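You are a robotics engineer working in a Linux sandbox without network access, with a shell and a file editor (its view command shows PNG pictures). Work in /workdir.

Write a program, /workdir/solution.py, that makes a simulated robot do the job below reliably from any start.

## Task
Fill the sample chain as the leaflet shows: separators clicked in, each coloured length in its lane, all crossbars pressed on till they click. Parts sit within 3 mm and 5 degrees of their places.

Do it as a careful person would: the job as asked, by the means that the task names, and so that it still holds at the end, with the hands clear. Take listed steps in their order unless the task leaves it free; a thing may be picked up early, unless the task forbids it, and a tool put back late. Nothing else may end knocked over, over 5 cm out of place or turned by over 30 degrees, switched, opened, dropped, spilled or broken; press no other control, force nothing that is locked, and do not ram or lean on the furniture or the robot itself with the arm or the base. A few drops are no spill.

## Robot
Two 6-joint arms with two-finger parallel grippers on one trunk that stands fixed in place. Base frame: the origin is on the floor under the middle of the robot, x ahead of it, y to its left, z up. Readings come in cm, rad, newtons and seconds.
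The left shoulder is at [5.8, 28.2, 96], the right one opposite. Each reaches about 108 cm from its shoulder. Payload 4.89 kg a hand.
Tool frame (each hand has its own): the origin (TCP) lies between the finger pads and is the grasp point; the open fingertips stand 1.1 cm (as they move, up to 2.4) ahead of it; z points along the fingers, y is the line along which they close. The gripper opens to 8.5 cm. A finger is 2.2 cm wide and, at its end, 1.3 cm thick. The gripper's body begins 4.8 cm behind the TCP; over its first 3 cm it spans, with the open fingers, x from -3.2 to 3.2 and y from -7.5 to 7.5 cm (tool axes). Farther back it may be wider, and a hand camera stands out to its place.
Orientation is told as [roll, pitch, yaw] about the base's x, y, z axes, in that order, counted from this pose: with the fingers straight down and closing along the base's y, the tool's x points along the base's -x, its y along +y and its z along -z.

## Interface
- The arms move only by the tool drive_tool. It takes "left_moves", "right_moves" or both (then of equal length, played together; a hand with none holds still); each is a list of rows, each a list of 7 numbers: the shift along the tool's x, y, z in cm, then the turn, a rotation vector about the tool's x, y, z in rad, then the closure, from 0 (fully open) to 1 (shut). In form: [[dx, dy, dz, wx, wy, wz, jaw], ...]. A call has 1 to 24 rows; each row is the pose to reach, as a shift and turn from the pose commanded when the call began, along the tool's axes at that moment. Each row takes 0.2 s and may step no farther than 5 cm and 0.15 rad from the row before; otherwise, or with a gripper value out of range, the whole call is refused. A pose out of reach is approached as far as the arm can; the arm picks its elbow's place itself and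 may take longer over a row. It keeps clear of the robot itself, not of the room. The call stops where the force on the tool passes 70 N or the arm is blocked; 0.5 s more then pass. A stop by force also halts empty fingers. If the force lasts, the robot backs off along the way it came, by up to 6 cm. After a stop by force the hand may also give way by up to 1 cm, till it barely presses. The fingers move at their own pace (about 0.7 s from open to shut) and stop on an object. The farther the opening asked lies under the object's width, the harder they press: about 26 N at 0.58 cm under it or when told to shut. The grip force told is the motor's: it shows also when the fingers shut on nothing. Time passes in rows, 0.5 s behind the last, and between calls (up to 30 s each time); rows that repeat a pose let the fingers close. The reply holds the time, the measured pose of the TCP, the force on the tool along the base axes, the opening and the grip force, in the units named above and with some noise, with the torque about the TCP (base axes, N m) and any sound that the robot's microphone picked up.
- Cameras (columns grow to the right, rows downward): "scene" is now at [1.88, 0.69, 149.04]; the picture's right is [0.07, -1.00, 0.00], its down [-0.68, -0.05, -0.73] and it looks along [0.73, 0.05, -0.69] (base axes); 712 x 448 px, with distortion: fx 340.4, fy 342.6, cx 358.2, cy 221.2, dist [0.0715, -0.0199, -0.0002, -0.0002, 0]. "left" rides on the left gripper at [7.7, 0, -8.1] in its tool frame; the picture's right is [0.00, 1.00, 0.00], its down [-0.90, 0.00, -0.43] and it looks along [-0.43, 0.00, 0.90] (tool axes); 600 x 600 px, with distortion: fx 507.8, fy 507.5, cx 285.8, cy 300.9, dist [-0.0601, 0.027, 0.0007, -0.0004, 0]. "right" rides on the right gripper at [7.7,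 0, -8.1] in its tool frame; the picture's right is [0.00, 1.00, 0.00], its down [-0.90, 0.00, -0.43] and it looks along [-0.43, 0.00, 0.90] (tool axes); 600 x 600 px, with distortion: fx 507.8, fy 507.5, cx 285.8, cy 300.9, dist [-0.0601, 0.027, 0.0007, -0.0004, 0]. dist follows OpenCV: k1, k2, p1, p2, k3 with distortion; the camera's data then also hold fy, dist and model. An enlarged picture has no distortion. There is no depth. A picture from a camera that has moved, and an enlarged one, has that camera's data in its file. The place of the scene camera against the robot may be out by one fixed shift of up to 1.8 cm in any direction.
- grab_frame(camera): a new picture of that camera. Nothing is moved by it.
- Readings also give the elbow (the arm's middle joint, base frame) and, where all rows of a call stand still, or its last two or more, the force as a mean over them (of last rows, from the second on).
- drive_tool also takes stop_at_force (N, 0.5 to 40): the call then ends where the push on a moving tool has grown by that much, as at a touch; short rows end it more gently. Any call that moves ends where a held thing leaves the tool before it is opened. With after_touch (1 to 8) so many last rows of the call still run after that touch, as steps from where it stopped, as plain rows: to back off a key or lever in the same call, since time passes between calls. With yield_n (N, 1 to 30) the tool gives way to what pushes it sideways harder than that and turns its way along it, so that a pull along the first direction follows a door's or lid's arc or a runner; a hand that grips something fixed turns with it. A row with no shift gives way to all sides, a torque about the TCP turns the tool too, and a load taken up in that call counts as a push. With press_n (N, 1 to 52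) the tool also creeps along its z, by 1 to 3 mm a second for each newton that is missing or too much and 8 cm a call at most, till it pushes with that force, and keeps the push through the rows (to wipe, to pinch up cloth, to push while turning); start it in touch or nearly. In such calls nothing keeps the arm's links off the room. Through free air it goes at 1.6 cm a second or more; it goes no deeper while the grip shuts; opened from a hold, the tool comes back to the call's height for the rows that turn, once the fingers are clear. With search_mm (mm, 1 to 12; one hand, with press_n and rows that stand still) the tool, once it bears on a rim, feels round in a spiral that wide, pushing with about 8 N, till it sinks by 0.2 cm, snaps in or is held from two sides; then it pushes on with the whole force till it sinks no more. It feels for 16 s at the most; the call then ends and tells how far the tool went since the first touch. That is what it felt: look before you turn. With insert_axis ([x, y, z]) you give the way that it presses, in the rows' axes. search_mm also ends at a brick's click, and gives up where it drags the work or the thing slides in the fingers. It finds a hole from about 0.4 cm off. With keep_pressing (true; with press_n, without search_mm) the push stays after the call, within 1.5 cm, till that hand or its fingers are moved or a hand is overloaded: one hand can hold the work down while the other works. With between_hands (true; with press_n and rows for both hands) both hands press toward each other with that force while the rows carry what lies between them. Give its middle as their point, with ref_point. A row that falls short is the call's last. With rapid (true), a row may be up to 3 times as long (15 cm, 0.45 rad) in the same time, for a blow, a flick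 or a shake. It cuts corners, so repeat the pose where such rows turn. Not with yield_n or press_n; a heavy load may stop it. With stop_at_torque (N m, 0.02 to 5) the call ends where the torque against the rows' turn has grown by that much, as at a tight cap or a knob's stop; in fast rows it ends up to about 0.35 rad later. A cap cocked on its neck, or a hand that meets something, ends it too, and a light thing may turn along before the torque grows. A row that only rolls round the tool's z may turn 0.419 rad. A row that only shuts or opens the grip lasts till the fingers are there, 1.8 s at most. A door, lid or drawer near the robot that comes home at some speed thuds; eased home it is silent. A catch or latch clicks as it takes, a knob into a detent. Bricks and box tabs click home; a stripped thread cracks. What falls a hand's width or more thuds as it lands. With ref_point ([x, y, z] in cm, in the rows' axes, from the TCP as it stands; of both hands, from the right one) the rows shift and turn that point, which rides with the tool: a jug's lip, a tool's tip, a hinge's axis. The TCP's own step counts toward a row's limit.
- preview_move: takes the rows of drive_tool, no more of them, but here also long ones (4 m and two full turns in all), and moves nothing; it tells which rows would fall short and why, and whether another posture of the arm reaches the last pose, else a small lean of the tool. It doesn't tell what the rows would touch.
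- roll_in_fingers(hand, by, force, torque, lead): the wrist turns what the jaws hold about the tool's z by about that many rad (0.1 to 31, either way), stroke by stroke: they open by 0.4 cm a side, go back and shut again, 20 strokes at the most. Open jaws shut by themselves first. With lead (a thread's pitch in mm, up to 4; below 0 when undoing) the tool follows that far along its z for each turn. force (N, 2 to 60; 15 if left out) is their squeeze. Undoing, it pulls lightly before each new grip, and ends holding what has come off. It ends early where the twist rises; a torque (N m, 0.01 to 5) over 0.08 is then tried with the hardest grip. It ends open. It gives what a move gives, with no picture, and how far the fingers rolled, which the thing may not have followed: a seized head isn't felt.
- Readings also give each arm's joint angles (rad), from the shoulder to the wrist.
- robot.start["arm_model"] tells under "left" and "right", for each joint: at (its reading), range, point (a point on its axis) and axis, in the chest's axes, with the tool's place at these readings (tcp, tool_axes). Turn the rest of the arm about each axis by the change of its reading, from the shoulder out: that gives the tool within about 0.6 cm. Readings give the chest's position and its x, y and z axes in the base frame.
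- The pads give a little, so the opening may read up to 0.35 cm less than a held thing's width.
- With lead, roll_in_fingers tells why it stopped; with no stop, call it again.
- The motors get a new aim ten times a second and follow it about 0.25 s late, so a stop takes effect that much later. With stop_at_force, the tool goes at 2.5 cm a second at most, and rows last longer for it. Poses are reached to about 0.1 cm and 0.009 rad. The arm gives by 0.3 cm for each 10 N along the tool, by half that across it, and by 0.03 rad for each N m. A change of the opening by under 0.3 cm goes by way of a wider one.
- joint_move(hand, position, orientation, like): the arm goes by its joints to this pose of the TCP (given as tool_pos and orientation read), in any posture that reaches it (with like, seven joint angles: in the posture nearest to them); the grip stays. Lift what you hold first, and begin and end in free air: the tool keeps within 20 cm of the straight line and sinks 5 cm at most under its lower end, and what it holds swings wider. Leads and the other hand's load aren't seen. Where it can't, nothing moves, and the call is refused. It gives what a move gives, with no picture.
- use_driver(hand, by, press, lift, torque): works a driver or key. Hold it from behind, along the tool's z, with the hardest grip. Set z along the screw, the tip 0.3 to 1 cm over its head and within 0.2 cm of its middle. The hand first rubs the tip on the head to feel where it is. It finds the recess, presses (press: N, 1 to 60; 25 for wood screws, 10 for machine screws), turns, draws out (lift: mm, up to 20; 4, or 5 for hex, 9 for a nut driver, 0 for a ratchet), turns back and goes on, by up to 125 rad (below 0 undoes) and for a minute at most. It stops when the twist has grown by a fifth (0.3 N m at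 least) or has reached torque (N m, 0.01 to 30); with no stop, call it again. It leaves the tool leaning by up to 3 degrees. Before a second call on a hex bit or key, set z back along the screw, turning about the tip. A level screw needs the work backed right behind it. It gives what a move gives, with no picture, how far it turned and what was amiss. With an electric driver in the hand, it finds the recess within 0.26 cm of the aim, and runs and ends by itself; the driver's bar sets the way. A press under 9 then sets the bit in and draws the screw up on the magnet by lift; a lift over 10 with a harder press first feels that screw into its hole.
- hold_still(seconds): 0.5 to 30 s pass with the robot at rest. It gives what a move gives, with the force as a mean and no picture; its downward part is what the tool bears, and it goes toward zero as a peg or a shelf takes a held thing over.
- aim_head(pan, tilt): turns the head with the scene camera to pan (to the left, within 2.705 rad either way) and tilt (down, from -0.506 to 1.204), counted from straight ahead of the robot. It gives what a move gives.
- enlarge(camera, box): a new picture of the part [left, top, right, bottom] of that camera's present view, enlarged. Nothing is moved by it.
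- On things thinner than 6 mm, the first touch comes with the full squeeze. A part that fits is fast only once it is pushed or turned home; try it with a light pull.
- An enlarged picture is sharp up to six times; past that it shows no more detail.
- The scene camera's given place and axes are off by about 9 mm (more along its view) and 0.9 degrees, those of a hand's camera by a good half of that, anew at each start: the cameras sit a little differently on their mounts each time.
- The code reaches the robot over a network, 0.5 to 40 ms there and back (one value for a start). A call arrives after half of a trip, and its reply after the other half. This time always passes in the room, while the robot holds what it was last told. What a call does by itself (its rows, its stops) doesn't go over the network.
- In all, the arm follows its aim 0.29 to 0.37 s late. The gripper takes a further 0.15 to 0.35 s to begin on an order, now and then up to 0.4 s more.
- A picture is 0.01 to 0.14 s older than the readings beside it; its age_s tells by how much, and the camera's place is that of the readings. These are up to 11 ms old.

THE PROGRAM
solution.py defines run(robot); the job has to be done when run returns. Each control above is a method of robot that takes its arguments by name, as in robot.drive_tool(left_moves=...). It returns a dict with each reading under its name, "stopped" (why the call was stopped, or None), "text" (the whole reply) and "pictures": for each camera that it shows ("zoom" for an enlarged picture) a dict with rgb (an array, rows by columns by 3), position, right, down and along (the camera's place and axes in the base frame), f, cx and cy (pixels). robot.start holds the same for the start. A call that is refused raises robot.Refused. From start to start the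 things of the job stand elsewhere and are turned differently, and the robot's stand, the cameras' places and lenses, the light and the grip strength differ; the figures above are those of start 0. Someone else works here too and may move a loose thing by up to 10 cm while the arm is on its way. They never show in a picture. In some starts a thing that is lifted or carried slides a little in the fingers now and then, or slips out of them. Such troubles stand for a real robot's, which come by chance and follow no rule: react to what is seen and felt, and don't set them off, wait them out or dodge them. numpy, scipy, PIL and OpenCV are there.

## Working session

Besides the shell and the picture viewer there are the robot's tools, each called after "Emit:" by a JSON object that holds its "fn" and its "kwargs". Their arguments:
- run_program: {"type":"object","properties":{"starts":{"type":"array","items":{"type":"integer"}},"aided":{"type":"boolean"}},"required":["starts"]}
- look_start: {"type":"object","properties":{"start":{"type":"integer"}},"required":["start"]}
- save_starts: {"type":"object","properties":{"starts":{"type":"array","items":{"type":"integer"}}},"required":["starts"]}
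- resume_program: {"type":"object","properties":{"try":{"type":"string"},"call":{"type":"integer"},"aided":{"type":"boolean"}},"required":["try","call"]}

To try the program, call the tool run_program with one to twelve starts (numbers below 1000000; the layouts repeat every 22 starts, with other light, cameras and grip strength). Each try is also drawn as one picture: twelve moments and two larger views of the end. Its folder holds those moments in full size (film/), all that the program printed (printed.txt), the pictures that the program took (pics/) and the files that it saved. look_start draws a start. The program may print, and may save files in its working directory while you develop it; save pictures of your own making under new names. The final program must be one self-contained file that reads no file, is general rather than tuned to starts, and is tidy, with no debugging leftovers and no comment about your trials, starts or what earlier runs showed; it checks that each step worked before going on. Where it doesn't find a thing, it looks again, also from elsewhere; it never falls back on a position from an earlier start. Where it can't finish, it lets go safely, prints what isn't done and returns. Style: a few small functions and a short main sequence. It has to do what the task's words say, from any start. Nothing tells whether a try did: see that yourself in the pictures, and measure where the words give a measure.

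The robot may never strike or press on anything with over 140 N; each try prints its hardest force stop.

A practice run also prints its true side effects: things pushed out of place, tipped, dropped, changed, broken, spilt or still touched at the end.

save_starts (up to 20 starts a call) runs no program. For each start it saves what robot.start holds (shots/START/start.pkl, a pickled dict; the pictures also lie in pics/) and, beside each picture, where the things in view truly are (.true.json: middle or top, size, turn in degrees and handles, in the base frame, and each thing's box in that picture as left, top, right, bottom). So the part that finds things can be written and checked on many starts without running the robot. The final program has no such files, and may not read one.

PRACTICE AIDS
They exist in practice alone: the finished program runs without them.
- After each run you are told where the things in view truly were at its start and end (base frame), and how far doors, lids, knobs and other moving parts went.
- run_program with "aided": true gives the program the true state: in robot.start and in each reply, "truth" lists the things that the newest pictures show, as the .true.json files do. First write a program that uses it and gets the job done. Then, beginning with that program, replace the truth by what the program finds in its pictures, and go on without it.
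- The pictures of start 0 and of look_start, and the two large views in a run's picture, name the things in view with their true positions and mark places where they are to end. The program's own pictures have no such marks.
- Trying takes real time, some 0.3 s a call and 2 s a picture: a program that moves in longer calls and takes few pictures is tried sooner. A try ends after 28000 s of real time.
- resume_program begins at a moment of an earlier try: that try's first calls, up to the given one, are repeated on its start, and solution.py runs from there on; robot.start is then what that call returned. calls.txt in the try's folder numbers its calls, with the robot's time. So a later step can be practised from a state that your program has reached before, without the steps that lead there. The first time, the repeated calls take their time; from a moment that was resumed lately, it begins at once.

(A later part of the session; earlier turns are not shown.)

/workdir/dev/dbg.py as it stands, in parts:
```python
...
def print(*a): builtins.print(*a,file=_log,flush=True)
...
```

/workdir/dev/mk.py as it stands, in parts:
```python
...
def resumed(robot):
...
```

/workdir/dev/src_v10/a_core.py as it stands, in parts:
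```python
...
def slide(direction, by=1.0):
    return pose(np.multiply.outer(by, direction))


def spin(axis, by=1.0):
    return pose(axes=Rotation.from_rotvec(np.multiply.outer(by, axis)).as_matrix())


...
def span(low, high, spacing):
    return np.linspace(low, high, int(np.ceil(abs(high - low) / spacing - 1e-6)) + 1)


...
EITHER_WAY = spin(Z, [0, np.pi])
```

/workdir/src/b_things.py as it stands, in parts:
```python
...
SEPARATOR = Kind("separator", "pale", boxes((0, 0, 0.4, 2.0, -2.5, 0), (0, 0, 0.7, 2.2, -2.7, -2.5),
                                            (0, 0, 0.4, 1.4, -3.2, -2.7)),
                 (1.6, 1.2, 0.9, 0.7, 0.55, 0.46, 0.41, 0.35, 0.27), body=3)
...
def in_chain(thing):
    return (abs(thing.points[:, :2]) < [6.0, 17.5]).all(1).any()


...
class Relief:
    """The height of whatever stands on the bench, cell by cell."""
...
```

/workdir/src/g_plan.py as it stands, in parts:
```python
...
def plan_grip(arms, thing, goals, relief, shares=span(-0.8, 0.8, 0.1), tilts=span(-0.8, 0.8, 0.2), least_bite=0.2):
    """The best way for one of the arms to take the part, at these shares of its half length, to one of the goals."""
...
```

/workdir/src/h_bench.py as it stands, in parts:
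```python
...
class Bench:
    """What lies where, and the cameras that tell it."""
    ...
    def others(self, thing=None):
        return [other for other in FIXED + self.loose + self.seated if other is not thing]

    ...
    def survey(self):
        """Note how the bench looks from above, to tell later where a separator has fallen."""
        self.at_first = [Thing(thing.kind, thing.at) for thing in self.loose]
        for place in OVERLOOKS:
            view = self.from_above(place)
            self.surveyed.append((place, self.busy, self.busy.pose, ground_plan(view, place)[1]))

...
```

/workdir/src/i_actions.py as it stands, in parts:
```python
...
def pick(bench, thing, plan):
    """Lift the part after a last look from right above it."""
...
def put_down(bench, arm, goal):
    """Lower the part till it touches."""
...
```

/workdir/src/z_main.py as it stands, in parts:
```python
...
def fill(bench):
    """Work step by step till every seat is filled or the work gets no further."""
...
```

```bash
cd /workdir; cat src/g_plan.py src/h_bench.py
```

```text
# ---------------------------------------------------------------- planning grips

Plan = namedtuple("Plan", "cost arm tool goal held opening bite pinched", defaults=[None] * 6 + [0.0])
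NO_PLAN = Plan(np.inf)
CLEARANCE = 0.08
TOO_DEAR = 12.0

# The spare opening, the room kept round the hand, and what that costs.
STYLES = ((1.4, 0.4, 0.0), (0.9, 0.2, 0.4), (0.5, 0.1, 1.0))


def cheapest(plans):
    return min(plans, key=lambda plan: plan.cost, default=NO_PLAN)


def first_of(plans):
    return next((plan for plan in plans if plan.arm), NO_PLAN)


def pinch(width, tilt, depth):
    """Tool poses over a face: tilted, the fingertips that deep past it, and the pads' touch centred on its origin."""
    tools = spin(Y, tilt) @ FINGERS_DOWN
    pad = apply(tools, lattice(span(-1.1, 1.1, 0.1), [0], fingertip(width) - span(0, 2, 0.1)))
    top = pad[..., 2].min(-1) + depth
    touch = pad[..., 2] < top[:, None]
    return slide(X, -dot(pad[..., 0], touch) / touch.sum(-1)) @ slide(Z, -top) @ tools


def placing(arm, load, goals, relief, clearance=CLEARANCE):
    """The cost and the goal of the best place to let go of a part so held."""
    tools = goals @ inverse(load.at)
    cost = arm.strain(tools) + 0.6 * (goals[:, 2, 3] - goals[:, 2, 3].min())
    points = np.vstack([hand(load.width).points, hand(round(load.width + 0.6, 1)).points])
    for k in np.argsort(cost)[:np.isfinite(cost).sum()]:
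        if relief.gap(apply(tools[k], points), 0.2) > clearance:
            return cost[k], goals[k]
    return np.inf, None


def grips_on(kind, face, half, shares, tilts):
    """Tool poses in the part's frame that pinch it across this face, how deep the pads get hold of it, and a cost."""
    alongs = np.unique(np.round(np.multiply(shares, half[0] * 2)) / 2)
    along, tilt, depth = lattice(alongs, tilts, kind.depths).T
    grips = (face @ slide(X, alongs)[:, None] @ pinch(2 * half[1], *lattice(tilts, kind.depths).T)).reshape(-1, 4, 4)
    flanks, bite = apply(inverse(face), skin(kind.shape, 0.2)), depth
    for flank in (flanks[side * flanks[:, 1] > half[1] - 0.15] for side in (-1, 1)):
        x, _, z = np.moveaxis(apply(inverse(grips) @ face, flank), -1, 0)
        to_tip = (fingertip(2 * half[1]) - z) / np.cos(tilt)[:, None]
        to_side = (1.1 + x * np.sign(tilt)[:, None]) / (abs(np.sin(tilt))[:, None] + 1e-9)
        bite = np.minimum(bite, 0.02 + (np.minimum(to_tip, to_side) * (abs(x) < 1.1)).max(1))
    widest = half[2] if kind.round else 0
    return grips, bite, 0.04 * along ** 2 + 1.2 * np.log((kind.depths[0] - widest) / np.maximum(bite - widest, 0.01))


def plan_pinch(arm, thing, goals, relief, face, half, shares, tilts, least_bite):
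    """The best way to take the part to one of the goals, pinched across this face."""
    kind, width = thing.kind, round(2 * half[1], 1)
    grips, bite, cost = grips_on(kind, face, half, shares, tilts)
    n, flip, roll = lattice(range(len(grips)), [0, np.pi], span(-0.6, 0.6, 0.2) if kind.round else [-0.2, 0, 0.2]).T
    grips, bite, cost = grips[n.astype(int)] @ spin(Z, flip), bite[n.astype(int)], cost[n.astype(int)]
    axis = face @ slide(Z, -half[2])
    tools = thing.at @ axis @ spin(X, roll) @ inverse(axis) @ grips
    cost += arm.strain(tools) + abs(roll) * (0.5 if kind.round else 3) + arm.reluctance(tools)
    bite -= 0 if kind.round else abs(roll) * half[1]
    cost[bite < least_bite] = np.inf
    least = cost + np.min([arm.strain(goal @ grips) for goal in goals], axis=0)
    best = NO_PLAN
    for spare, room, price in STYLES:
        opening = round(width + spare, 1)
        for batch in np.array_split(np.argsort(least), len(least) // 100 + 1):
            batch = batch[price + least[batch] < min(best.cost - 0.3, TOO_DEAR)]
            batch = batch[relief.gap(apply(tools[batch], hand(opening).points), room) > CLEARANCE]
            for k in batch[relief.gap(apply(tools[batch], hand(round(width + 0.1, 1)).points), 0) > CLEARANCE][:25]:
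                extra, goal = placing(arm, Thing(kind, inverse(grips[k])), goals, relief)
                if goal is not None:
                    extra += 0.02 * half[0] * abs(arm.posture(tools[k])[1] - arm.posture(goal @ grips[k])[1])
                    plan = Plan(price + cost[k] + extra, arm, tools[k], goal, inverse(grips[k]), opening, bite[k])
                    best = cheapest([best, plan])
    return best


def plan_grip(arms, thing, goals, relief, shares=span(-0.8, 0.8, 0.1), tilts=span(-0.8, 0.8, 0.2), least_bite=0.2):
    """The best way for one of the arms to take the part, at these shares of its half length, to one of the goals."""
    face, half = upper_face(thing)
    spine = apply(thing.at @ face, lattice(span(0.4 - half[0], half[0] - 0.4, 0.4), [0], [0]))
    if not len(goals) or relief.gap(spine, 0) < -0.8:
        return NO_PLAN
    ways = [(face, half)]
    if thing.kind is SEPARATOR and not upright(thing):
        ways.append((face @ spin(Z, np.pi / 2), half[[1, 0, 2]]))
    tilts = [tilt for tilt in tilts if abs(tilt) < 0.5 or not thing.kind.round]
    return cheapest(plan_pinch(arm, thing, goals, relief, *way, shares, tilts, least_bite) for arm in arms for way in ways)


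def free_spots(thing, relief):
    """Poses of the part, with the same face up, on bare bench with room all round; the handiest first."""
    kind, attitude = thing.kind, pose(axes=upper_face(thing)[0][:3, :3].T)
    x, y, yaw = lattice(span(-11, 25, 2), span(-60, 60, 2), np.arange(4) * np.pi / 2).T
    corners = skin(kind.shape, 2.0)
    spots = slide(X, x) @ slide(Y, y) @ spin(Z, yaw) @ lifted(attitude, -apply(attitude, corners)[:, 2].min())
    points = apply(spots, corners) * [1, 1, 0]
    inside = (points[..., 0].min(1) > (-6 if kind.round else -12.5)) & (abs(points[..., 1]).max(1) < 64)
    order = np.argsort(np.hypot(2 * x, y) + 6 * np.maximum(-4 - x, 0))
    return spots[order][((relief.gap(points, 2.2) >= 0) & inside)[order]]


def plan_drag(arm, relief, point, travel, twist=0.0):
    """How to set the shut fingertips on that point so that they can travel and twist that way."""
    leans = [(0, 0), *((pitch, 0) for pitch in (-0.35, 0.35, -0.7, 0.7)), (0, -0.2), (0, 0.2)]
    yaw, lean, x, y = lattice(np.arange(12) * np.pi / 6, range(len(leans)), *[span(-1.2, 1.2, 0.3)] * 2).T
    pitch, roll = np.take(leans, lean.astype(int), axis=0).T
    tips = slide(X, 1.1 * np.sign(pitch)) @ slide(Y, np.sign(roll)) @ slide(Z, -fingertip(0))
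    tools = slide(X, x) @ slide(Y, y) @ spin(Z, yaw) @ spin(Y, pitch) @ spin(X, -roll) @ FINGERS_DOWN @ tips
    ways = [slide(point + share * travel) @ spin(Z, share * twist) @ tools for share in (0, 0.5, 1)]
    cost = arm.strain(ways[0]) + x ** 2 + y ** 2 + abs(pitch) + abs(roll) + arm.reluctance(ways[0]) / 3
    cost[(lean > 0) & (np.hypot(x, y) > 0.65)] = np.inf
    for batch in np.array_split(np.argsort(cost)[:np.isfinite(cost).sum()], 12):
        for way in ways:
            batch = batch[relief.gap(apply(way[batch], hand(0.0).points), 0.1) > CLEARANCE]
        for k in batch[:1]:
            return Plan(cost[k], arm, ways[0][k], ways[-1][k])
    return NO_PLAN


# ---------------------------------------------------------------- keeping track of the bench

OVERLOOKS = lattice([6], span(-44, 44, 22), [0])

# What is looked for, at what height, and within what ranges of x and y.
HAUNTS = [(kind, 2.0 if kind.round else kind.rest, ((-14, 33), (-66, 66))) for kind in (*LANES, STAND, RACK, TRAY, BAR)]
HAUNTS += [(BAR, WALL_Z + 0.6, ((-7, 7), (-17, 17)))]


class Bench:
    """What lies where, and the cameras that tell it."""

    def __init__(self, robot):
        readings, ahead = dict(robot.start), slide([78.0, 0.0, BENCH_HEIGHT])
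        self.robot, self.head, self.head_told = robot, Eye(robot, "scene", ahead), None
        self.tried, self.vacated, self.at_first, self.surveyed = [], [], [], []
        self.arms = [Arm(robot, name, ahead, readings, self.tried) for name in ("left", "right")]
        self.loose, self.seated, self.views, self.busy = [], [], [], self.arms[0]

    def others(self, thing=None):
        return [other for other in FIXED + self.loose + self.seated if other is not thing]

    def empty_seats(self):
        return [(kind, seat) for kind, seat in SEATS if not any(thing.at is seat for thing in self.seated)]

    def accept(self, part, seat):
        self.loose.remove(part)
        self.seated.append(Thing(part.kind, seat))

    def use(self, arm):
        """Park every arm but this one."""
        for other in self.arms:
            if other is not arm:
                other.park()
        self.busy = arm or self.busy
        return arm

    def nearest(self, place):
        return min(self.arms, key=lambda arm: np.linalg.norm(arm.base - place))

    def overview(self, xs, ys):
        self.use(None)
        return self.head.picture(self.head_told, lattice(xs, ys, [0, 5]))

    def find_chain(self):
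        self.use(None)
        self.robot.aim_head(pan=0.0, tilt=0.76)
        self.head_told = self.head.picture().told
        view = self.overview([-20, 25], [-45, 45])
        self.head.balance(view)
        self.head.chain = self.head.chain @ chain_offset(view, 27.0, span(-0.5, 0.5, 0.1))[1]
        for arm in self.arms:
            arm.eye.chain = self.head.chain
            calibrate(self.use(arm))
        calibrate_head(self.overview([-9, 9], [-20, 20]), self.arms[0].eye.chain)

    def inspect(self, thing, arm=None):
        """Look at the thing from three sides and correct its pose; False if it isn't there."""
        arm, length = self.use(arm or self.nearest(thing.place)), thing.kind.size[0]
        relief, across = Relief(self.others()), spin(Z, np.arctan2(thing.at[1, 1], thing.at[0, 1]) + 0.4)[:3, 0]
        self.views = [arm.look_at(apply(thing.at, X * side * length / 4), unit(0.75 * side * across - Z),
                                  24 + length / 3, relief, length + 9) for side in (0, 1, -1)]
        support, at = measure(thing, self.views, self.others(thing))
        if support > 0.45:
            thing.at, thing.measured = at, np.linalg.norm(at[:3, 3] - thing.place) < 3.0
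        return support > 0.45

    def doubt(self, thing):
        """Note that the thing is handled, so that it and whatever it touches may shift."""
        for other in self.loose:
            other.measured &= cdist(other.points[::3], thing.points[::3]).min() > 1.0

    def forget(self, place, reach=4.0):
        """Give up what is known of the things near this place that can move; lengths in their lanes get another look."""
        near = [thing for thing in self.others() if cdist(thing.points[:, :2], [place[:2]]).min() < reach]
        laid = [thing for thing in near if thing.kind.round and in_lane(thing)]
        self.loose = [thing for thing in self.loose if thing not in near] + [Thing(t.kind, t.at.copy()) for t in laid]
        self.seated = [thing for thing in self.seated if thing not in laid]
        if self.missing(STAND):
            self.loose = [thing for thing in self.loose if thing.kind is not SEPARATOR]

    def missing(self, kind):
        return max(1, sum(kind is wanted for wanted, _ in SEATS)) - sum(thing.kind is kind for thing in self.others())

    def add(self, thing):
        if not any(other.kind is thing.kind and np.linalg.norm(other.middle - thing.middle) < 1.2 for other in self.others()):
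            self.loose.append(thing)

    def find(self, kind, places):
        """Take a close look at the likeliest places till all things of this kind are known."""
        for score, at in itertools.islice(places, self.missing(kind) + 3):
            thing = Thing(kind, at)
            if score > 0.15 and self.missing(kind) > 0 and self.inspect(thing):
                self.add(thing)
                if kind is STAND:
                    self.check_sockets(thing)

    def check_sockets(self, stand):
        for at in stand.at @ pose(SOCKETS):
            if fit(Thing(SEPARATOR, at), self.views, level(at) / 20, 0.2, self.others()) > 0.45:
                self.add(Thing(SEPARATOR, at, measured=True))

    def from_above(self, place):
        return self.use(self.nearest(place)).look_at(place * [1, 1, 0], -Z, 43, Relief(self.others()), 60)

    def survey(self):
        """Note how the bench looks from above, to tell later where a separator has fallen."""
        self.at_first = [Thing(thing.kind, thing.at) for thing in self.loose]
        for place in OVERLOOKS:
            view = self.from_above(place)
            self.surveyed.append((place, self.busy, self.busy.pose, ground_plan(view, place)[1]))

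    def find_fallen(self, near):
        """Look again from where the survey was made, nearest first, till all separators are known."""
        for place, arm, tool, before in sorted(self.surveyed, key=lambda item: np.linalg.norm(item[0] - near)):
            if self.missing(SEPARATOR) > 0:
                self.use(arm).opening = FULL_OPENING
                arm.go(tool)
                arm.settle(tool)
                both = self.at_first + self.loose + self.seated
                moved = [thing for thing in both if sum(thing.lies_like(other) for other in both) < 2]
                self.find(SEPARATOR, changes(arm.look(), place, before, moved))

    def take_stock(self, near=None):
        """Find the things that aren't known: near that place, from the head, from above all over, and at their seats."""
        looks = [lambda: [self.overview([-14, 36], ys) for ys in ((-66, -16), (-27, 27), (16, 66))],
                 lambda: [self.from_above(place) for place in OVERLOOKS]]
        if near is not None:
            looks.insert(0, lambda: [self.from_above(near)])
        for look in map(functools.cache, looks):
            for kind, height, area in HAUNTS:
                if self.missing(kind) > 0:
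                    self.find(kind, locate(kind, look(), height, self.others(), area))
        for kind, seat in self.empty_seats():
            if kind is not SEPARATOR:
                self.find(kind, [(1.0, seat.copy())])
        self.find_fallen(near)
```

```bash
cd /workdir; cat src/i_actions.py src/z_main.py; cat dev/dbg.py; cat dev/e17.py
```

```text
# ---------------------------------------------------------------- handling parts

def hover(bench, plan):
    """Bring the open fingers over the grip; returns the arm."""
    arm = bench.use(plan.arm)
    arm.opening = plan.opening
    arm.go(backed(plan.tool, 5.0))
    return arm


def lift(bench, arm, thing, plan):
    """Grip the part as planned and raise it; returns the arm."""
    tool = plan.tool
    arm.reach_to(backed(tool, 2.0))
    arm.settle(backed(tool, 2.0))
    arm.reach_to(tool, 0.25)
    if Relief(bench.others(thing)).gap(apply(tool, hand(plan.opening).points), 0) < 0.25:
        arm.move(lifted(tool, -0.35), pace=0.1, stop_at_force=1.5)
    arm.grip(thing.kind, tool @ plan.held, plan.bite < 0.25, plan.pinched)
    bench.loose.remove(thing)
    bench.vacated.append(thing.place)
    bench.doubt(thing)
    arm.rise()
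    return arm


def pick(bench, thing, plan):
    """Lift the part after a last look from right above it."""
    arm, before = hover(bench, plan), thing.at
    support = fit(thing, [arm.look()], level(before) / 8, 0.4, bench.others(thing))
    if support < 0.3 or np.linalg.norm(thing.place - before[:3, 3]) > 0.6:
        thing.at = before
        if not arm.reluctance(plan.tool[None]):
            bench.tried.append(plan.tool[:3, 3])
            raise Failed(f"the {thing.kind.name} has been moved")
    return lift(bench, arm, thing, plan._replace(tool=thing.at @ inverse(before) @ plan.tool))


def release(bench, arm):
    """Open the fingers and draw back; returns the part."""
    part, width, arm.load = Thing(arm.load.kind, arm.pose @ arm.load.at), arm.load.width, None
    bench.loose.append(part)
    arm.set_fingers(round(width + 0.6, 1))
    arm.rise()
    return part


def put_down(bench, arm, goal):
    """Lower the part till it touches."""
    tool = goal @ inverse(arm.load.at)
    arm.go(tool)
    if not arm.move(lifted(tool, 0.7), pace=0.5, stop_at_force=2):
        arm.move(lifted(tool, -0.4), pace=0.1, stop_at_force=1.5)
    release(bench, arm)


def put_anywhere(bench, arm):
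    """Set the held part down on a free spot, the way up that it is."""
    relief, part = Relief(bench.others()), Thing(arm.load.kind, arm.pose @ arm.load.at)
    spots = free_spots(part, relief)[:60]
    _, goal = placing(arm, arm.load, np.vstack([lifted(spots, by) for by in (0, 0.35, 0.7)]), relief)
    if goal is None:
        raise Failed(f"there is no room to put the {part.kind.name} down")
    put_down(bench, arm, goal)


def gauge(arm, goal):
    """Measure how the part sits in the fingers, holding it beside its goal against the pale bench."""
    tool = goal @ inverse(arm.load.at)
    arm.go(slide(X, 4.5 * np.sign(tool[0, 0])) @ tool)
    part = Thing(arm.load.kind, arm.pose @ arm.load.at)
    if fit(part, [arm.look()], IN_HAND, 0.6) > 0.4:
        arm.take(part.kind, part.at)


def press_home(arm, goal, force):
    """Feel the part into its seat and push; True if it clicks, or is fast under a light pull."""
    tool = goal @ inverse(arm.load.at)
    down = (-tool[2, :3]).tolist()
    arm.go(tool)
    arm.move(lifted(tool, 1.0), pace=0.5, stop_at_force=4)
    arm.settle(lifted(tool, 1.0))
    arm.drive([arm.pose] * 4, press_n=force, search_mm=4, insert_axis=down)
    if not arm.clicked and arm.pose[2, 3] < tool[2, 3] + 0.3:
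        arm.drive([arm.pose] * 12, press_n=1.4 * force, insert_axis=down)
    if arm.clicked or arm.pose[2, 3] > tool[2, 3] + 0.15:
        return arm.clicked
    arm.move(lifted(arm.pose, 0.2), pace=0.1)
    return bool(arm.move(lifted(arm.pose, 0.6), pace=0.1, stop_at_force=5))


def click_in(bench, arm, seat):
    """Seat the held part, or else put it down for a fresh grip."""
    kind = arm.load.kind
    _, goal = placing(arm, arm.load, seat @ EITHER_WAY, Relief(bench.others()), -0.2)
    for _ in range(0 if goal is None else 3):
        if kind is BAR:
            gauge(arm, goal)
        if press_home(arm, goal, 20 if kind is BAR else 14):
            bench.accept(release(bench, arm), seat)
            return
        arm.rise()
    put_anywhere(bench, arm)


def lay(bench, arm, goal):
    """Let a length go as low over its lane as the fingers can come."""
    tool = goal @ inverse(arm.load.at)
    arm.go(tool)
    if not arm.move(tool, pace=0.5, stop_at_force=3):
        arm.settle(tool)
    length = release(bench, arm)
    length.at = LANES[length.kind].copy()


def hand_over(bench, giver, offer):
    """Hold an upside-down crossbar on end, for the other hand to take by its top; returns that arm."""
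    taker = next(arm for arm in bench.arms if arm is not giver)
    giver.go(offer @ inverse(giver.load.at))
    giver.settle(offer @ inverse(giver.load.at))
    between_separators = offer @ slide(X, 1.0) @ pinch(BAR.size[1], [0.45], 0.9)
    tool = min(between_separators @ EITHER_WAY, key=taker.strain)
    taker.opening = 3.6
    taker.go(tool @ slide(Z, -16))
    taker.move(tool @ slide(Z, -4))
    taker.reach_to(tool)
    taker.settle(tool)
    taker.grip(BAR, offer)
    giver.load = None
    giver.set_fingers(3.6)
    giver.move(giver.pose @ slide(Z, -8))
    return bench.use(taker)


def drag(bench, thing, plan):
    """Draw a part along under the shut fingertips, pressing lightly."""
    arm = bench.use(plan.arm)
    bench.doubt(thing)
    thing.dragged += 1
    if not thing.kind.round:
        bench.tried.append(plan.tool[:3, 3])
    arm.opening = 0.0
    arm.go(plan.tool)
    touched = arm.move(lifted(plan.tool, 0.9), pace=0.4, stop_at_force=2)
    if touched or arm.move(lifted(plan.tool, -0.5), pace=0.1, stop_at_force=2):
        start, end = lifted(np.array([plan.tool, plan.goal]), arm.pose[2, 3] - plan.tool[2, 3] - 0.1)
        arm.move(start, start)
        arm.move(end, end, pace=0.15, stop_at_force=12)
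        thing.at = slide(arm.pose[:3, 3] - start[:3, 3], 0.5) @ thing.at
    arm.rise()


# ---------------------------------------------------------------- choosing the next step

Step = namedtuple("Step", "cost arm do", defaults=[None] * 2)
NO_STEP = Step(np.inf)


def drag_step(bench, thing, relief, ways):
    """The step that drags the part in the first of these ways (point, travel, twist) for which the hand has room."""
    plan = first_of(cheapest(plan_drag(arm, relief, *way) for arm in bench.arms) for way in ways)
    return Step(plan.cost, plan.arm, lambda: drag(bench, thing, plan))


def trim(bench, length, seat, relief):
    """Accept a length that lies true in its lane, or roll it nearer."""
    if seat is None or not length.kind.round or not in_lane(length):
        return NO_STEP
    off, skew = (length.place - seat[:3, 3]) * [1, 1, 0], length.at[0, 0] / length.at[1, 0]
    if np.linalg.norm(off) < min(0.16 + 0.02 * length.dragged, 0.22) and abs(skew) < 0.05:
        return Step(0, None, lambda: bench.accept(length, seat))
    y = 8.4 * np.sign(skew * off[0])
    point = length.place + [skew * (y - off[1]), y - off[1], length.kind.size[2] / 2]
    shift = np.clip(-off - X * skew * y * (abs(skew) >= 0.05), [-0.8, -2, 0], [0.8, 2, 0])
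    travels = (shift * [2 * share, 1, 0] for share in (1, 0.7, 0.45))
    return drag_step(bench, length, relief, ((point - travel / 4, travel) for travel in travels))


def fish(bench, thing, _seat, relief):
    """The step toward lifting a separator that lies flat between the floor bars.

    The fingers pinch it from the tenon's end to the foot's ledge, with the hand leaning so that one finger rests on
    the blade. The knuckles fit between the walls only where the foot is near the chain's middle.
    """
    middle, axis, foot = thing.middle, thing.at[:3, 2], apply(thing.at, -2.85 * Z)
    if thing.kind is not SEPARATOR or middle[2] > 1.52 or abs(thing.at[2, 0]) < 0.9 or any(abs(middle[:2]) > [5, 10]):
        return NO_STEP
    side, twist, gap = np.sign(axis[0]), -np.arctan(axis[1] / axis[0]), 5.6 * (middle[1] // 5.6) + 2.8
    shift = np.array([0.95 * side - foot[0], gap - middle[1], 0])
    if abs(shift[0]) > 0.5 or abs(twist) > 0.2:
        ways = ((middle + 0.35 * Z, share * shift * [1.7, 1, 0], share * twist) for share in (1, 0.6, 0.25))
        return drag_step(bench, thing, relief, ways)
    tools = (slide([foot[0], gap, 1.38]) @ spin(Y, -0.2 * side) @ spin(Z, np.pi / 2 - twist / 2) @ FINGERS_DOWN
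             @ slide(Z, -fingertip(1.5)) @ EITHER_WAY)
    arm, tool = min(itertools.product(bench.arms, tools), key=lambda pair: pair[0].strain(pair[1]))
    plan = Plan(0, arm, tool, None, inverse(tool) @ thing.at, opening=1.5, bite=0.15, pinched=0.7)
    return Step(arm.strain(tool), arm, lambda: put_anywhere(bench, lift(bench, hover(bench, plan), thing, plan)))


def offer_to(arm):
    """Where this arm holds a crossbar on end, its top toward the other arm."""
    return pose([-2, 0, 14], np.column_stack([Z, -arm.side * X, -arm.side * Y]))


def onward(bench, thing, seat, relief):
    """The step that takes the part toward its seat."""
    kind = thing.kind
    if seat is None or on_edge(thing):
        return NO_STEP
    if kind.round:
        goals = np.vstack([lifted(goal, span(0.1, 4.3, 0.3)) for goal in seat @ EITHER_WAY])
        plan = plan_grip(bench.arms, thing, goals, relief, span(-0.3, 0.3, 0.06))
        return Step(plan.cost, plan.arm, lambda: lay(bench, pick(bench, thing, plan), plan.goal))
    if upright(thing):
        plan = plan_grip(bench.arms, thing, seat @ EITHER_WAY, relief, span(-0.3, 0.3, 0.1), span(-0.6, 0.6, 0.2))
        return Step(plan.cost, plan.arm, lambda: click_in(bench, pick(bench, thing, plan), seat))
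    if kind is SEPARATOR:
        plan = plan_grip(bench.arms, thing, free_spots(Thing(kind, np.eye(4)), relief)[:16], relief, span(-0.6, 0.6, 0.3))
        return Step(plan.cost + 2, plan.arm, lambda: put_down(bench, pick(bench, thing, plan), plan.goal))
    plan = cheapest(plan_grip([arm], Thing(BAR, at), offer_to(arm)[None], relief, [-0.6, -0.7], [-0.45, -0.6])
                    for arm in bench.arms for at in thing.at @ EITHER_WAY)
    return Step(plan.cost + 2, plan.arm, lambda: click_in(bench, hand_over(bench, pick(bench, thing, plan), plan.goal), seat))


def aside(bench, thing, seat, relief):
    """The step that takes the part to a free spot; if it has a seat, to a new spot from which it can go on."""
    def leads_on(spot):
        return onward(bench, Thing(thing.kind, rested(Thing(thing.kind, spot), relief)), seat, relief).arm

    def to(goals):
        return plan_grip(bench.arms, thing, np.array(list(goals)), relief, least_bite=0.12)

    if on_edge(thing) or not to(lifted(thing.at, [8])).arm:
        return NO_STEP
    spots, count = free_spots(thing, relief), 6
    if seat is not None:
        spots = spots[cdist(spots[:, :3, 3], [thing.place, *bench.vacated]).min(1) > 2.5][:350]
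        spots, count = filter(leads_on, spots[::len(spots) // 51 + 1]), 2
    spots = iter(spots)
    plan = first_of(to(itertools.islice(spots, count)) for _ in range(4))
    return Step(plan.cost, plan.arm, lambda: put_down(bench, pick(bench, thing, plan), plan.goal))


def helpful_shifts(bench, thing, relief):
    """The ways in which the part can slide, first those after which the fingers can take it."""
    ways, lengths = spin(Z, np.arange(12) * np.pi / 6)[:, None, :3, 0], span(0.4, 3.6, 0.4)
    slope = np.linalg.norm((thing.at @ upper_face(thing)[0])[:2, 2])
    shifts, points = ways * lengths[:, None], apply(thing.at, footing(thing.kind))
    free = relief.gap(points + shifts[:, :, None], 0) > min(0, relief.gap(points, 0)) - 0.2 - slope * lengths
    shifts = shifts[:, ::2][np.cumprod(free, axis=1)[:, ::2] > 0]

    def cost(shift):
        moved = Thing(thing.kind, rested(Thing(thing.kind, slide(shift) @ thing.at), relief))
        plan = plan_grip([bench.nearest(moved.place)], moved, lifted(moved.at, [8]), relief,
                         span(-0.8, 0.8, 0.4), span(-0.6, 0.6, 0.3), least_bite=0.12)
        far = np.linalg.norm(moved.place - bench.nearest(moved.place).base)
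        return min(plan.cost, TOO_DEAR) - 0.1 * np.linalg.norm(shift) + 0.2 * max(far, 90)

    return sorted(shifts, key=cost)


def nudge(bench, thing, _seat, relief):
    """The step that tips a crossbar off its edge, or draws a part to where the fingers have more room."""
    point = (thing.at @ upper_face(thing)[0])[:3, 3]
    if on_edge(thing):
        shifts = [-2.2 * unit(thing.at[:3, 2] * [1, 1, 0])]
    else:
        shifts = helpful_shifts(bench, thing, relief)
    return drag_step(bench, thing, relief, ((point, shift) for shift in shifts))


def advance(bench):
    """Take one step toward filling the next seat, or any lane; loose parts in the chain come first."""
    empty = bench.empty_seats()
    seats = {kind: seat for kind, seat in empty if kind.round} if empty[0][0].round else dict(empty[:1])
    parts = [thing for thing in bench.loose if thing.kind.depths]
    parts = [thing for thing in parts if in_chain(thing)] or [thing for thing in parts if thing.kind in seats]
    for way in (trim, fish, onward, aside, nudge):
        steps = ((way(bench, thing, seats.get(thing.kind), Relief(bench.others(thing))), thing) for thing in parts)
        step, thing = min(steps, key=lambda pair: pair[0].cost, default=(NO_STEP, None))
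        if step.cost == np.inf:
            continue
        if thing.measured:
            step.do()
        elif not bench.inspect(thing, step.arm):
            print(f"The {thing.kind.name} is not where it was.")
            bench.loose.remove(thing)
            bench.forget(thing.place)
            bench.take_stock(thing.place)
        return
    raise Failed(f"no {' or '.join(kind.name for kind in seats)} could be found or reached")


# ---------------------------------------------------------------- the job

def let_go(bench):
    """Leave both hands empty and above everything."""
    for arm in sorted(bench.arms, key=lambda arm: arm.load is not None):
        with contextlib.suppress(Failed):
            if arm.load:
                put_anywhere(bench, bench.use(arm))
        with contextlib.suppress(Failed):
            arm.load = None
            arm.set_fingers(round(min(float(arm.reading("grip_width")) + 0.6, FULL_OPENING), 1))
            arm.rise()


def recover(bench):
    """After a mishap: free the hands and look anew at everything near it, and farther round if it isn't the first there."""
    place = bench.busy.pose[:3, 3]
    again = any(np.linalg.norm((place - earlier)[:2]) < 4.0 for earlier in bench.tried)
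    bench.tried.append(place)
    let_go(bench)
    bench.forget(place, 12.0 if again else 4.0)
    with contextlib.suppress(Failed):
        bench.take_stock(place)


def fill(bench):
    """Work step by step till every seat is filled or the work gets no further."""
    idle = most = 0
    while bench.empty_seats():
        if idle > 120:
            raise Failed("the work gets no further")
        try:
            advance(bench)
            idle += 1
        except Failed as mishap:
            if idle > 90:
                raise
            print(f"Trying again: {mishap}.")
            recover(bench)
            idle += 4
        if len(bench.seated) > most:
            idle, most = 0, len(bench.seated)


def run(robot):
    bench = Bench(robot)
    try:
        bench.find_chain()
        bench.take_stock()
        bench.survey()
        fill(bench)
    except Failed as trouble:
        print(f"Stopped: {trouble}.")
    let_go(bench)
    with contextlib.suppress(Failed):
        bench.use(None)
    left = [kind.name for kind, _ in bench.empty_seats()]
    print(f"Not in place: {', '.join(left)}." if left else "The chain is filled.")


# ======================================================= dev only
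import pickle, builtins, time as _time, traceback, resource, os
cv2.setNumThreads(1)
np.set_printoptions(precision=2, suppress=True, linewidth=200)
_log=open('log.txt','w'); _T0=_time.time(); _S={'n':0,'rec':[],'robot':None,'bench':None}
def print(*a): builtins.print(*a,file=_log,flush=True)
def ps(at):
    return '(%.2f %.2f %.2f | yaw %.0f xz %.2f yz %.2f zz %.2f)'%(*at[:3,3],np.degrees(np.arctan2(at[1,0],at[0,0])),at[2,0],at[2,1],at[2,2])
class _Robot:
    def __init__(s,r): s.r=r; s.start=r.start; s.Refused=r.Refused; s.truth=None
    def __getattr__(s,k):
        def call(**kw):
            _S['n']+=1; out=getattr(s.r,k)(**kw); s.last=out
            if out.get('truth'): s.truth=out['truth']
            return out
        return call
def _truth(thing,eye):
    T=_S['robot'].truth
    if not T: return ''
    key={'rack':'cable rest','tray':'crossbar stand','stand':'separator stand'}.get(thing.kind.name,thing.kind.name.split()[0])
    c=[t for t in T if (t['name']==key or (thing.kind.round and key in t['name']))]
    if not c: return ' T:none'
    mid=apply(thing.at,np.array([thing.kind.shape[:,0].min(0),thing.kind.shape[:,1].max(0)]).mean(0))
    P=[apply(inverse(eye.chain),t['centre'])*[1,1,0]+Z*(t['centre'][2]-74) for t in c]
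    k=int(np.argmin([np.linalg.norm(p-mid) for p in P]))
    return ' T:err %s yaw %s tilt %s'%(mid-P[k],c[k]['yaw'],c[k]['tilt'])
def _vrec(v): return dict(n=v.n,name=v.eye.name,chain=v.eye.chain,mount=v.eye.mount,tint=v.tint,own=[(o.at,o.kind.shape[1,0,1]*2) for o in v.own])
def _trec(ts): return [(t.kind.name,t.at.copy()) for t in ts]
def _wrap(owner,name,after=None,before=None):
    g=globals(); f=getattr(owner,name) if owner else g[name]
    def w(*a,**k):
        pre=before(*a,**k) if before else None
        t=_time.process_time(); r=f(*a,**k)
        if after: after(r,pre,_time.process_time()-t,*a,**k)
        return r
    setattr(owner,name,w) if owner else g.__setitem__(name,w)
def _pic(v,pre,dt,eye,*a,**k): v.n=_S['n']; v.tint=eye.tint.copy()
_wrap(Eye,'picture',_pic)
def _drv(r,pre,dt,arm,poses,**o):
    st=arm.readings
    if r or st['heard'] or 'press_n' in o or _S.get('trace'):
        print('   #%d t%.0f %s'%(_S['n'],st['time'],arm.name[0]),{k:v for k,v in o.items() if k!='insert_axis'},'at',arm.pose[:3,3],'load',(arm.pose@arm.load.at)[:3,3] if arm.load else None,'F',arm.reading('wrist_force'),'w',arm.reading('grip_width'),st['heard'],(r or '')[:110])
_wrap(Arm,'drive',_drv)
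def _grip(arm,kind,at,gently=False,pinched=0.0,_f=Arm.grip):
    try: _f(arm,kind,at,gently,pinched)
    finally: print('   #%d grip%s w %.2f f %.0f tool %s held %s'%(_S['n'],' gently'*int(gently),arm.reading('grip_width'),arm.reading('grip_force'),arm.pose[:3,3],(inverse(arm.pose)@at)[:3,3]))
Arm.grip=_grip
def _meas(r,pre,dt,thing,views,others):
    print(' #%d measure %s %s sup %.2f %s moved %.2f %.1fs'%(_S['n'],views[0].eye.name[0],thing.kind.name,r[0],ps(r[1]),np.linalg.norm(r[1][:3,3]-thing.place),dt)+_truth(Thing(thing.kind,r[1]),views[0].eye))
    _S['rec'].append(dict(what='measure',n=_S['n'],thing=_trec([thing])[0],views=[_vrec(v) for v in views],others=_trec(others),result=r,truth=_S['robot'].truth))
_wrap(None,'measure',_meas)
import sys as _sys
def _fit(r,pre,dt,thing,views,freedom,reach=1.0,others=()):
    who=_sys._getframe(2).f_code.co_name
    if who in('pick','gauge','check_sockets'):
        print('  #%d %s fit %s sup %.2f step %s'%(_S['n'],who,thing.kind.name,r,step_of(inverse(pre)@thing.at))+_truth(thing,views[0].eye))
        _S['rec'].append(dict(what=who,n=_S['n'],thing=(thing.kind.name,pre),views=[_vrec(v) for v in views],others=_trec(others),result=(r,thing.at.copy()),truth=_S['robot'].truth))
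_wrap(None,'fit',_fit,lambda thing,*a,**k:thing.at.copy())
def _pick(bench,thing,plan):
    print(' #%d PICK %s %s cost %.2f open %.1f toolz %s held %s -> %s'%(_S['n'],plan.arm.name,thing.kind.name,plan.cost,plan.opening,plan.tool[:3,2],plan.held[:3,3],ps(plan.goal) if plan.goal is not None else None)+' bite %.2f'%plan.bite,'from',ps(thing.at),'tooly',plan.tool[:3,1])
_wrap(None,'lift',None,lambda bench,arm,thing,plan:_pick(bench,thing,plan))
_wrap(None,'drag',None,lambda bench,thing,plan:print(' #%d DRAG %s %s at %s by %s'%(_S['n'],plan.arm.name,thing.kind.name,ps(plan.tool),plan.goal[:3,3]-plan.tool[:3,3])))
for _n in('hand_over','put_down','put_anywhere','let_go'): _wrap(None,_n,None,lambda *a,_n=_n:print(' #%d %s'%(_S['n'],_n)))
def _state(bench):
    return dict(n=_S['n'],cal={e.name:(e.chain,e.mount,e.tint) for e in [bench.head]+[a.eye for a in bench.arms]},told=bench.head_told,loose=_trec(bench.loose),seated=_trec(bench.seated),opening=[a.opening for a in bench.arms])
def _adv(bench):
    kind,seat=bench.empty_seats()[0]
    print('#%d t%.0f real %.0f cpu %.0f rss %.0f ADVANCE %s %s seated %d'%(_S['n'],bench.arms[0].readings['time'],_time.time()-_T0,_time.process_time(),resource.getrusage(0).ru_maxrss/1e3,kind.name,seat[:3,3],len(bench.seated)))
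    _S['fails']=sum(l.startswith('Trying') for l in open('log.txt'))
    if _S['fails']>_S.get('maxfail',24): raise RuntimeError('too many failures (dev)')
    if resource.getrusage(0).ru_maxrss>420e3: raise RuntimeError('memory (dev)')
    if _time.time()-_T0>_S.get('maxreal',3500): raise RuntimeError('real time (dev)')
    _S['rec'].append(dict(what='state',**_state(bench))); _save()
_wrap(None,'advance',None,_adv)
_wrap(None,'calibrate',lambda r,p,dt,arm:print('#%d calibrated'%_S['n'],arm.name,ps(arm.eye.chain),step_of(arm.eye.mount),arm.eye.tint,'%.1fs'%dt))
def _find(bench,kind,places,_f=Bench.find):
    print('#%d find %s x%d'%(_S['n'],kind.name,bench.missing(kind)))
    def gen():
        for s,at in places:
            print('  candidate %.2f %s'%(s,ps(at))); yield s,at
    _f(bench,kind,gen())
Bench.find=_find
def _loc(kind,views,height,known=(),area=None):
    if area[1][1]-area[1][0]>20: _S['rec'].append(dict(what='find',n=_S['n'],kind=kind.name,views=[_vrec(v) for v in views],others=_trec(known)))
_wrap(None,'locate',None,_loc)
_wrap(None,'changes',None,lambda view,place,before,moved:_S['rec'].append(dict(what='changes',n=_S['n'],place=place,views=[_vrec(view)],others=_trec(moved),known=_trec(_S['bench'].others()),truth=_S['robot'].truth)))
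_wrap(None,'ground_plan',None,lambda view,place:_S['rec'].append(dict(what='detail',n=_S['n'],place=place,views=[_vrec(view)])))
_wrap(Bench,'__init__',lambda r,p,dt,b,robot:_S.update(bench=b))
def _save(): pickle.dump(_S['rec'],open('rec.pkl','wb'))
KINDS={k.name:k for k in(*LANES,STAND,TRAY,RACK,BAR,SEPARATOR,CHAIN,PLATE,BACKDROP)}
_run=run
def run(robot):
    r=_S['robot']=_Robot(robot)
    try: globals().get('experiment',_run)(r)
    except Exception: print(traceback.format_exc()); builtins.print(traceback.format_exc()[-600:])
    finally:
        _save(); b=_S['bench']; print('END #%d real %.0f cpu %.0f rss %.0f'%(_S['n'],_time.time()-_T0,_time.process_time(),resource.getrusage(0).ru_maxrss/1e3))
        if b: pickle.dump(_state(b),open('end.pkl','wb'))
        builtins.print('seated',len(b.seated) if b else None,'calls',_S['n'],'retries',[l.strip()[14:] for l in open('log.txt') if l.startswith('Trying') and 'forced' not in l][:6])

# ---- experiment: a forced drop on the way to every slot; the program recovers by itself
RNG=np.random.default_rng(); DROPPED=set(); _click=click_in; _S['maxfail']=22
def click_in(bench,arm,seat):
    if arm.load.kind is SEPARATOR and id(seat) not in DROPPED:
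        DROPPED.add(id(seat)); _,goal=placing(arm,arm.load,seat@EITHER_WAY,Relief(bench.others()),-0.2)
        if goal is not None:
            tool=goal@inverse(arm.load.at); start=arm.raised(arm.pose); way=[start]+[arm.raised(p) for p in arm.path(start,arm.raised(tool),3.6)]; n=len(way); way+=way[-1:]*3
            j=int(RNG.integers(max(0,n-7) if RNG.random()<.6 else 0,n)); back=inverse(arm.pose); arm.load=None; arm.opening=3.0
            arm.readings.update(arm.robot.drive_tool(**{arm.name+'_moves':[[*step_of(back@p).tolist(),1.0 if i<j else 0.65] for i,p in enumerate(way[:j+3][:24])]}))
            raise Failed('forced drop row %d of %d at %s'%(j,n,arm.pose[:3,3]))
    return _click(bench,arm,seat)
SEATS[:]=SEATS[:6]+SEATS[6:]
_empty=Bench.empty_seats
Bench.empty_seats=lambda self:[s for s in _empty(self) if s[0] is SEPARATOR]
_S['maxreal']=3600
```

```bash
cd /workdir; cat > dev/e20.py <<'EOF'

RNG=np.random.default_rng()
def plant(bench,y,side):
    th=next(t for t in bench.loose if t.kind is SEPARATOR and not in_chain(t))
    goal=slide([-1.6*side,y,1.1])@spin(Z,RNG.uniform(-.1,.1))@spin(Y,0.3*side)@slide(Z,3.2)
    plan=plan_grip(bench.arms,th,goal@EITHER_WAY,Relief(bench.others(th)),[0],span(-0.4,0.4,0.2)); arm=pick(bench,th,plan); put_down(bench,arm,plan.goal); th=bench.loose[-1]
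    th.at=slide([-0.2*side,y,3.0]); return arm,th
_empty=Bench.empty_seats
def experiment(robot):
    bench=resumed(robot); next(t for t in bench.loose if t.kind is SEPARATOR and in_chain(t)).at=slide([-0.22,10.78,2.06])@spin(X,-1.3)@spin(Z,np.pi/2)
    bench.survey()
    _S['maxreal']=700; _S['maxfail']=8
    Bench.empty_seats=lambda self:[s for s in _empty(self) if s[0] is SEPARATOR]
    arm,th=plant(bench,2.8,1)
    try: fill(bench)
    except Failed as e: print('failed',e)
EOF
python3 dev/mk.py dev/e20.py 026_start102 200; ls runs | tail -5
```

```text
1718 lines
026_start108
026_start109
026_start99
027_start102
028_start102
```

Emit:
{"fn": "resume_program", "kwargs": {"try": "026_start102", "call": 200, "aided": true}}

```text
start 102: the program ran to its end; ended at 1559 s after 456 calls; force stops 0; side effects: none; picture: runs/029_start102/film.png
truly, at the start (base frame, cm): orange servo cable sample middle [94.2, 12.8, 76.2], turned -96.0 degrees; blue air hose sample middle [101.3, 12.0, 76.0], turned -96.0 degrees; grey control cable sample middle [97.7, 12.4, 76.1], turned -96.0 degrees; green encoder cable sample middle [90.6, 13.2, 76.0], turned -96.0 degrees; separator middle [80.0, 41.9, 76.3], turned -63.0 degrees; separator middle [82.5, 36.9, 76.3], turned -63.0 degrees; separator middle [84.0, 43.9, 76.3], turned -63.0 degrees; separator middle [86.5, 38.9, 76.3], turned -63.0 degrees; separator middle [88.0, 45.9, 76.3], turned -63.0 degrees; separator middle [90.5, 40.9, 76.3], turned -63.0 degrees; crossbar middle [67.6, -4.5, 74.6], turned -13.0 degrees; crossbar middle [84.9, -22.5, 75.7], turned 6.0 degrees; crossbar middle [74.5, -34.8, 74.6], turned 115.0 degrees; crossbar middle [76.5, -21.9, 75.7], turned -35.0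 degrees; crossbar middle [100.2, -28.1, 74.9], turned -133.0 degrees; crossbar stand middle [84.6, -25.0, 74.9], turned -84.0 degrees
truly, at the end (base frame, cm): orange servo cable sample middle [94.2, 12.8, 76.2], turned -96.0 degrees; blue air hose sample middle [101.3, 12.0, 76.0], turned -96.0 degrees; grey control cable sample middle [97.7, 12.4, 76.1], turned -96.0 degrees; green encoder cable sample middle [90.6, 13.2, 76.0], turned -96.0 degrees; separator middle [78.5, 4.4, 76.7], turned -89.0 degrees; separator middle [78.5, 15.6, 76.7], turned -90.0 degrees; separator middle [78.3, 19.2, 75.6], turned -179.0 degrees; separator middle [81.1, 15.6, 76.7], turned -90.0 degrees; separator middle [81.1, 4.4, 76.7], turned -89.0 degrees; separator middle [75.9, 4.4, 76.7], turned -90.0 degrees; crossbar middle [67.6, -4.5, 74.6], turned -13.0 degrees; crossbar middle [84.9, -22.5, 75.7], turned 6.0 degrees; crossbar middle [74.5, -34.8, 74.6], turned 115.0 degrees; crossbar middle [76.5, -21.9, 75.7], turned -35.0 degrees; crossbar middle [100.2, -28.1, 74.9], turned -133.0 degrees; separator stand middle [85.2, 41.5, 74.6], turned -63.0 degrees
ry: globals().get('experiment',_run)(r)
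         ~~~~~~~~~~~~~~~~~~~~~~~~~~~~~~~~^^^
  File "solution.py", line 1717, in experiment
    try: fill(bench)
         ~~~~^^^^^^^
  File "solution.py", line 1563, in fill
    advance(bench)
    ~~~~~~~^^^^^^^
  File "solution.py", line 1622, in w
    pre=before(*a,**k) if before else None
        ~~~~~~^^^^^^^^
  File "solution.py", line 1662, in _adv
    if _time.time()-_T0>_S.get('maxreal',3500): raise RuntimeError('real time (dev)')
                                                ^^^^^^^^^^^^^^^^^^^^^^^^^^^^^^^^^^^^^
RuntimeError: real time (dev)

seated 5 calls 656 retries ['the separator slipped out.', 'no separator could be found or reached.', 'no separator could be found or reached.']
```

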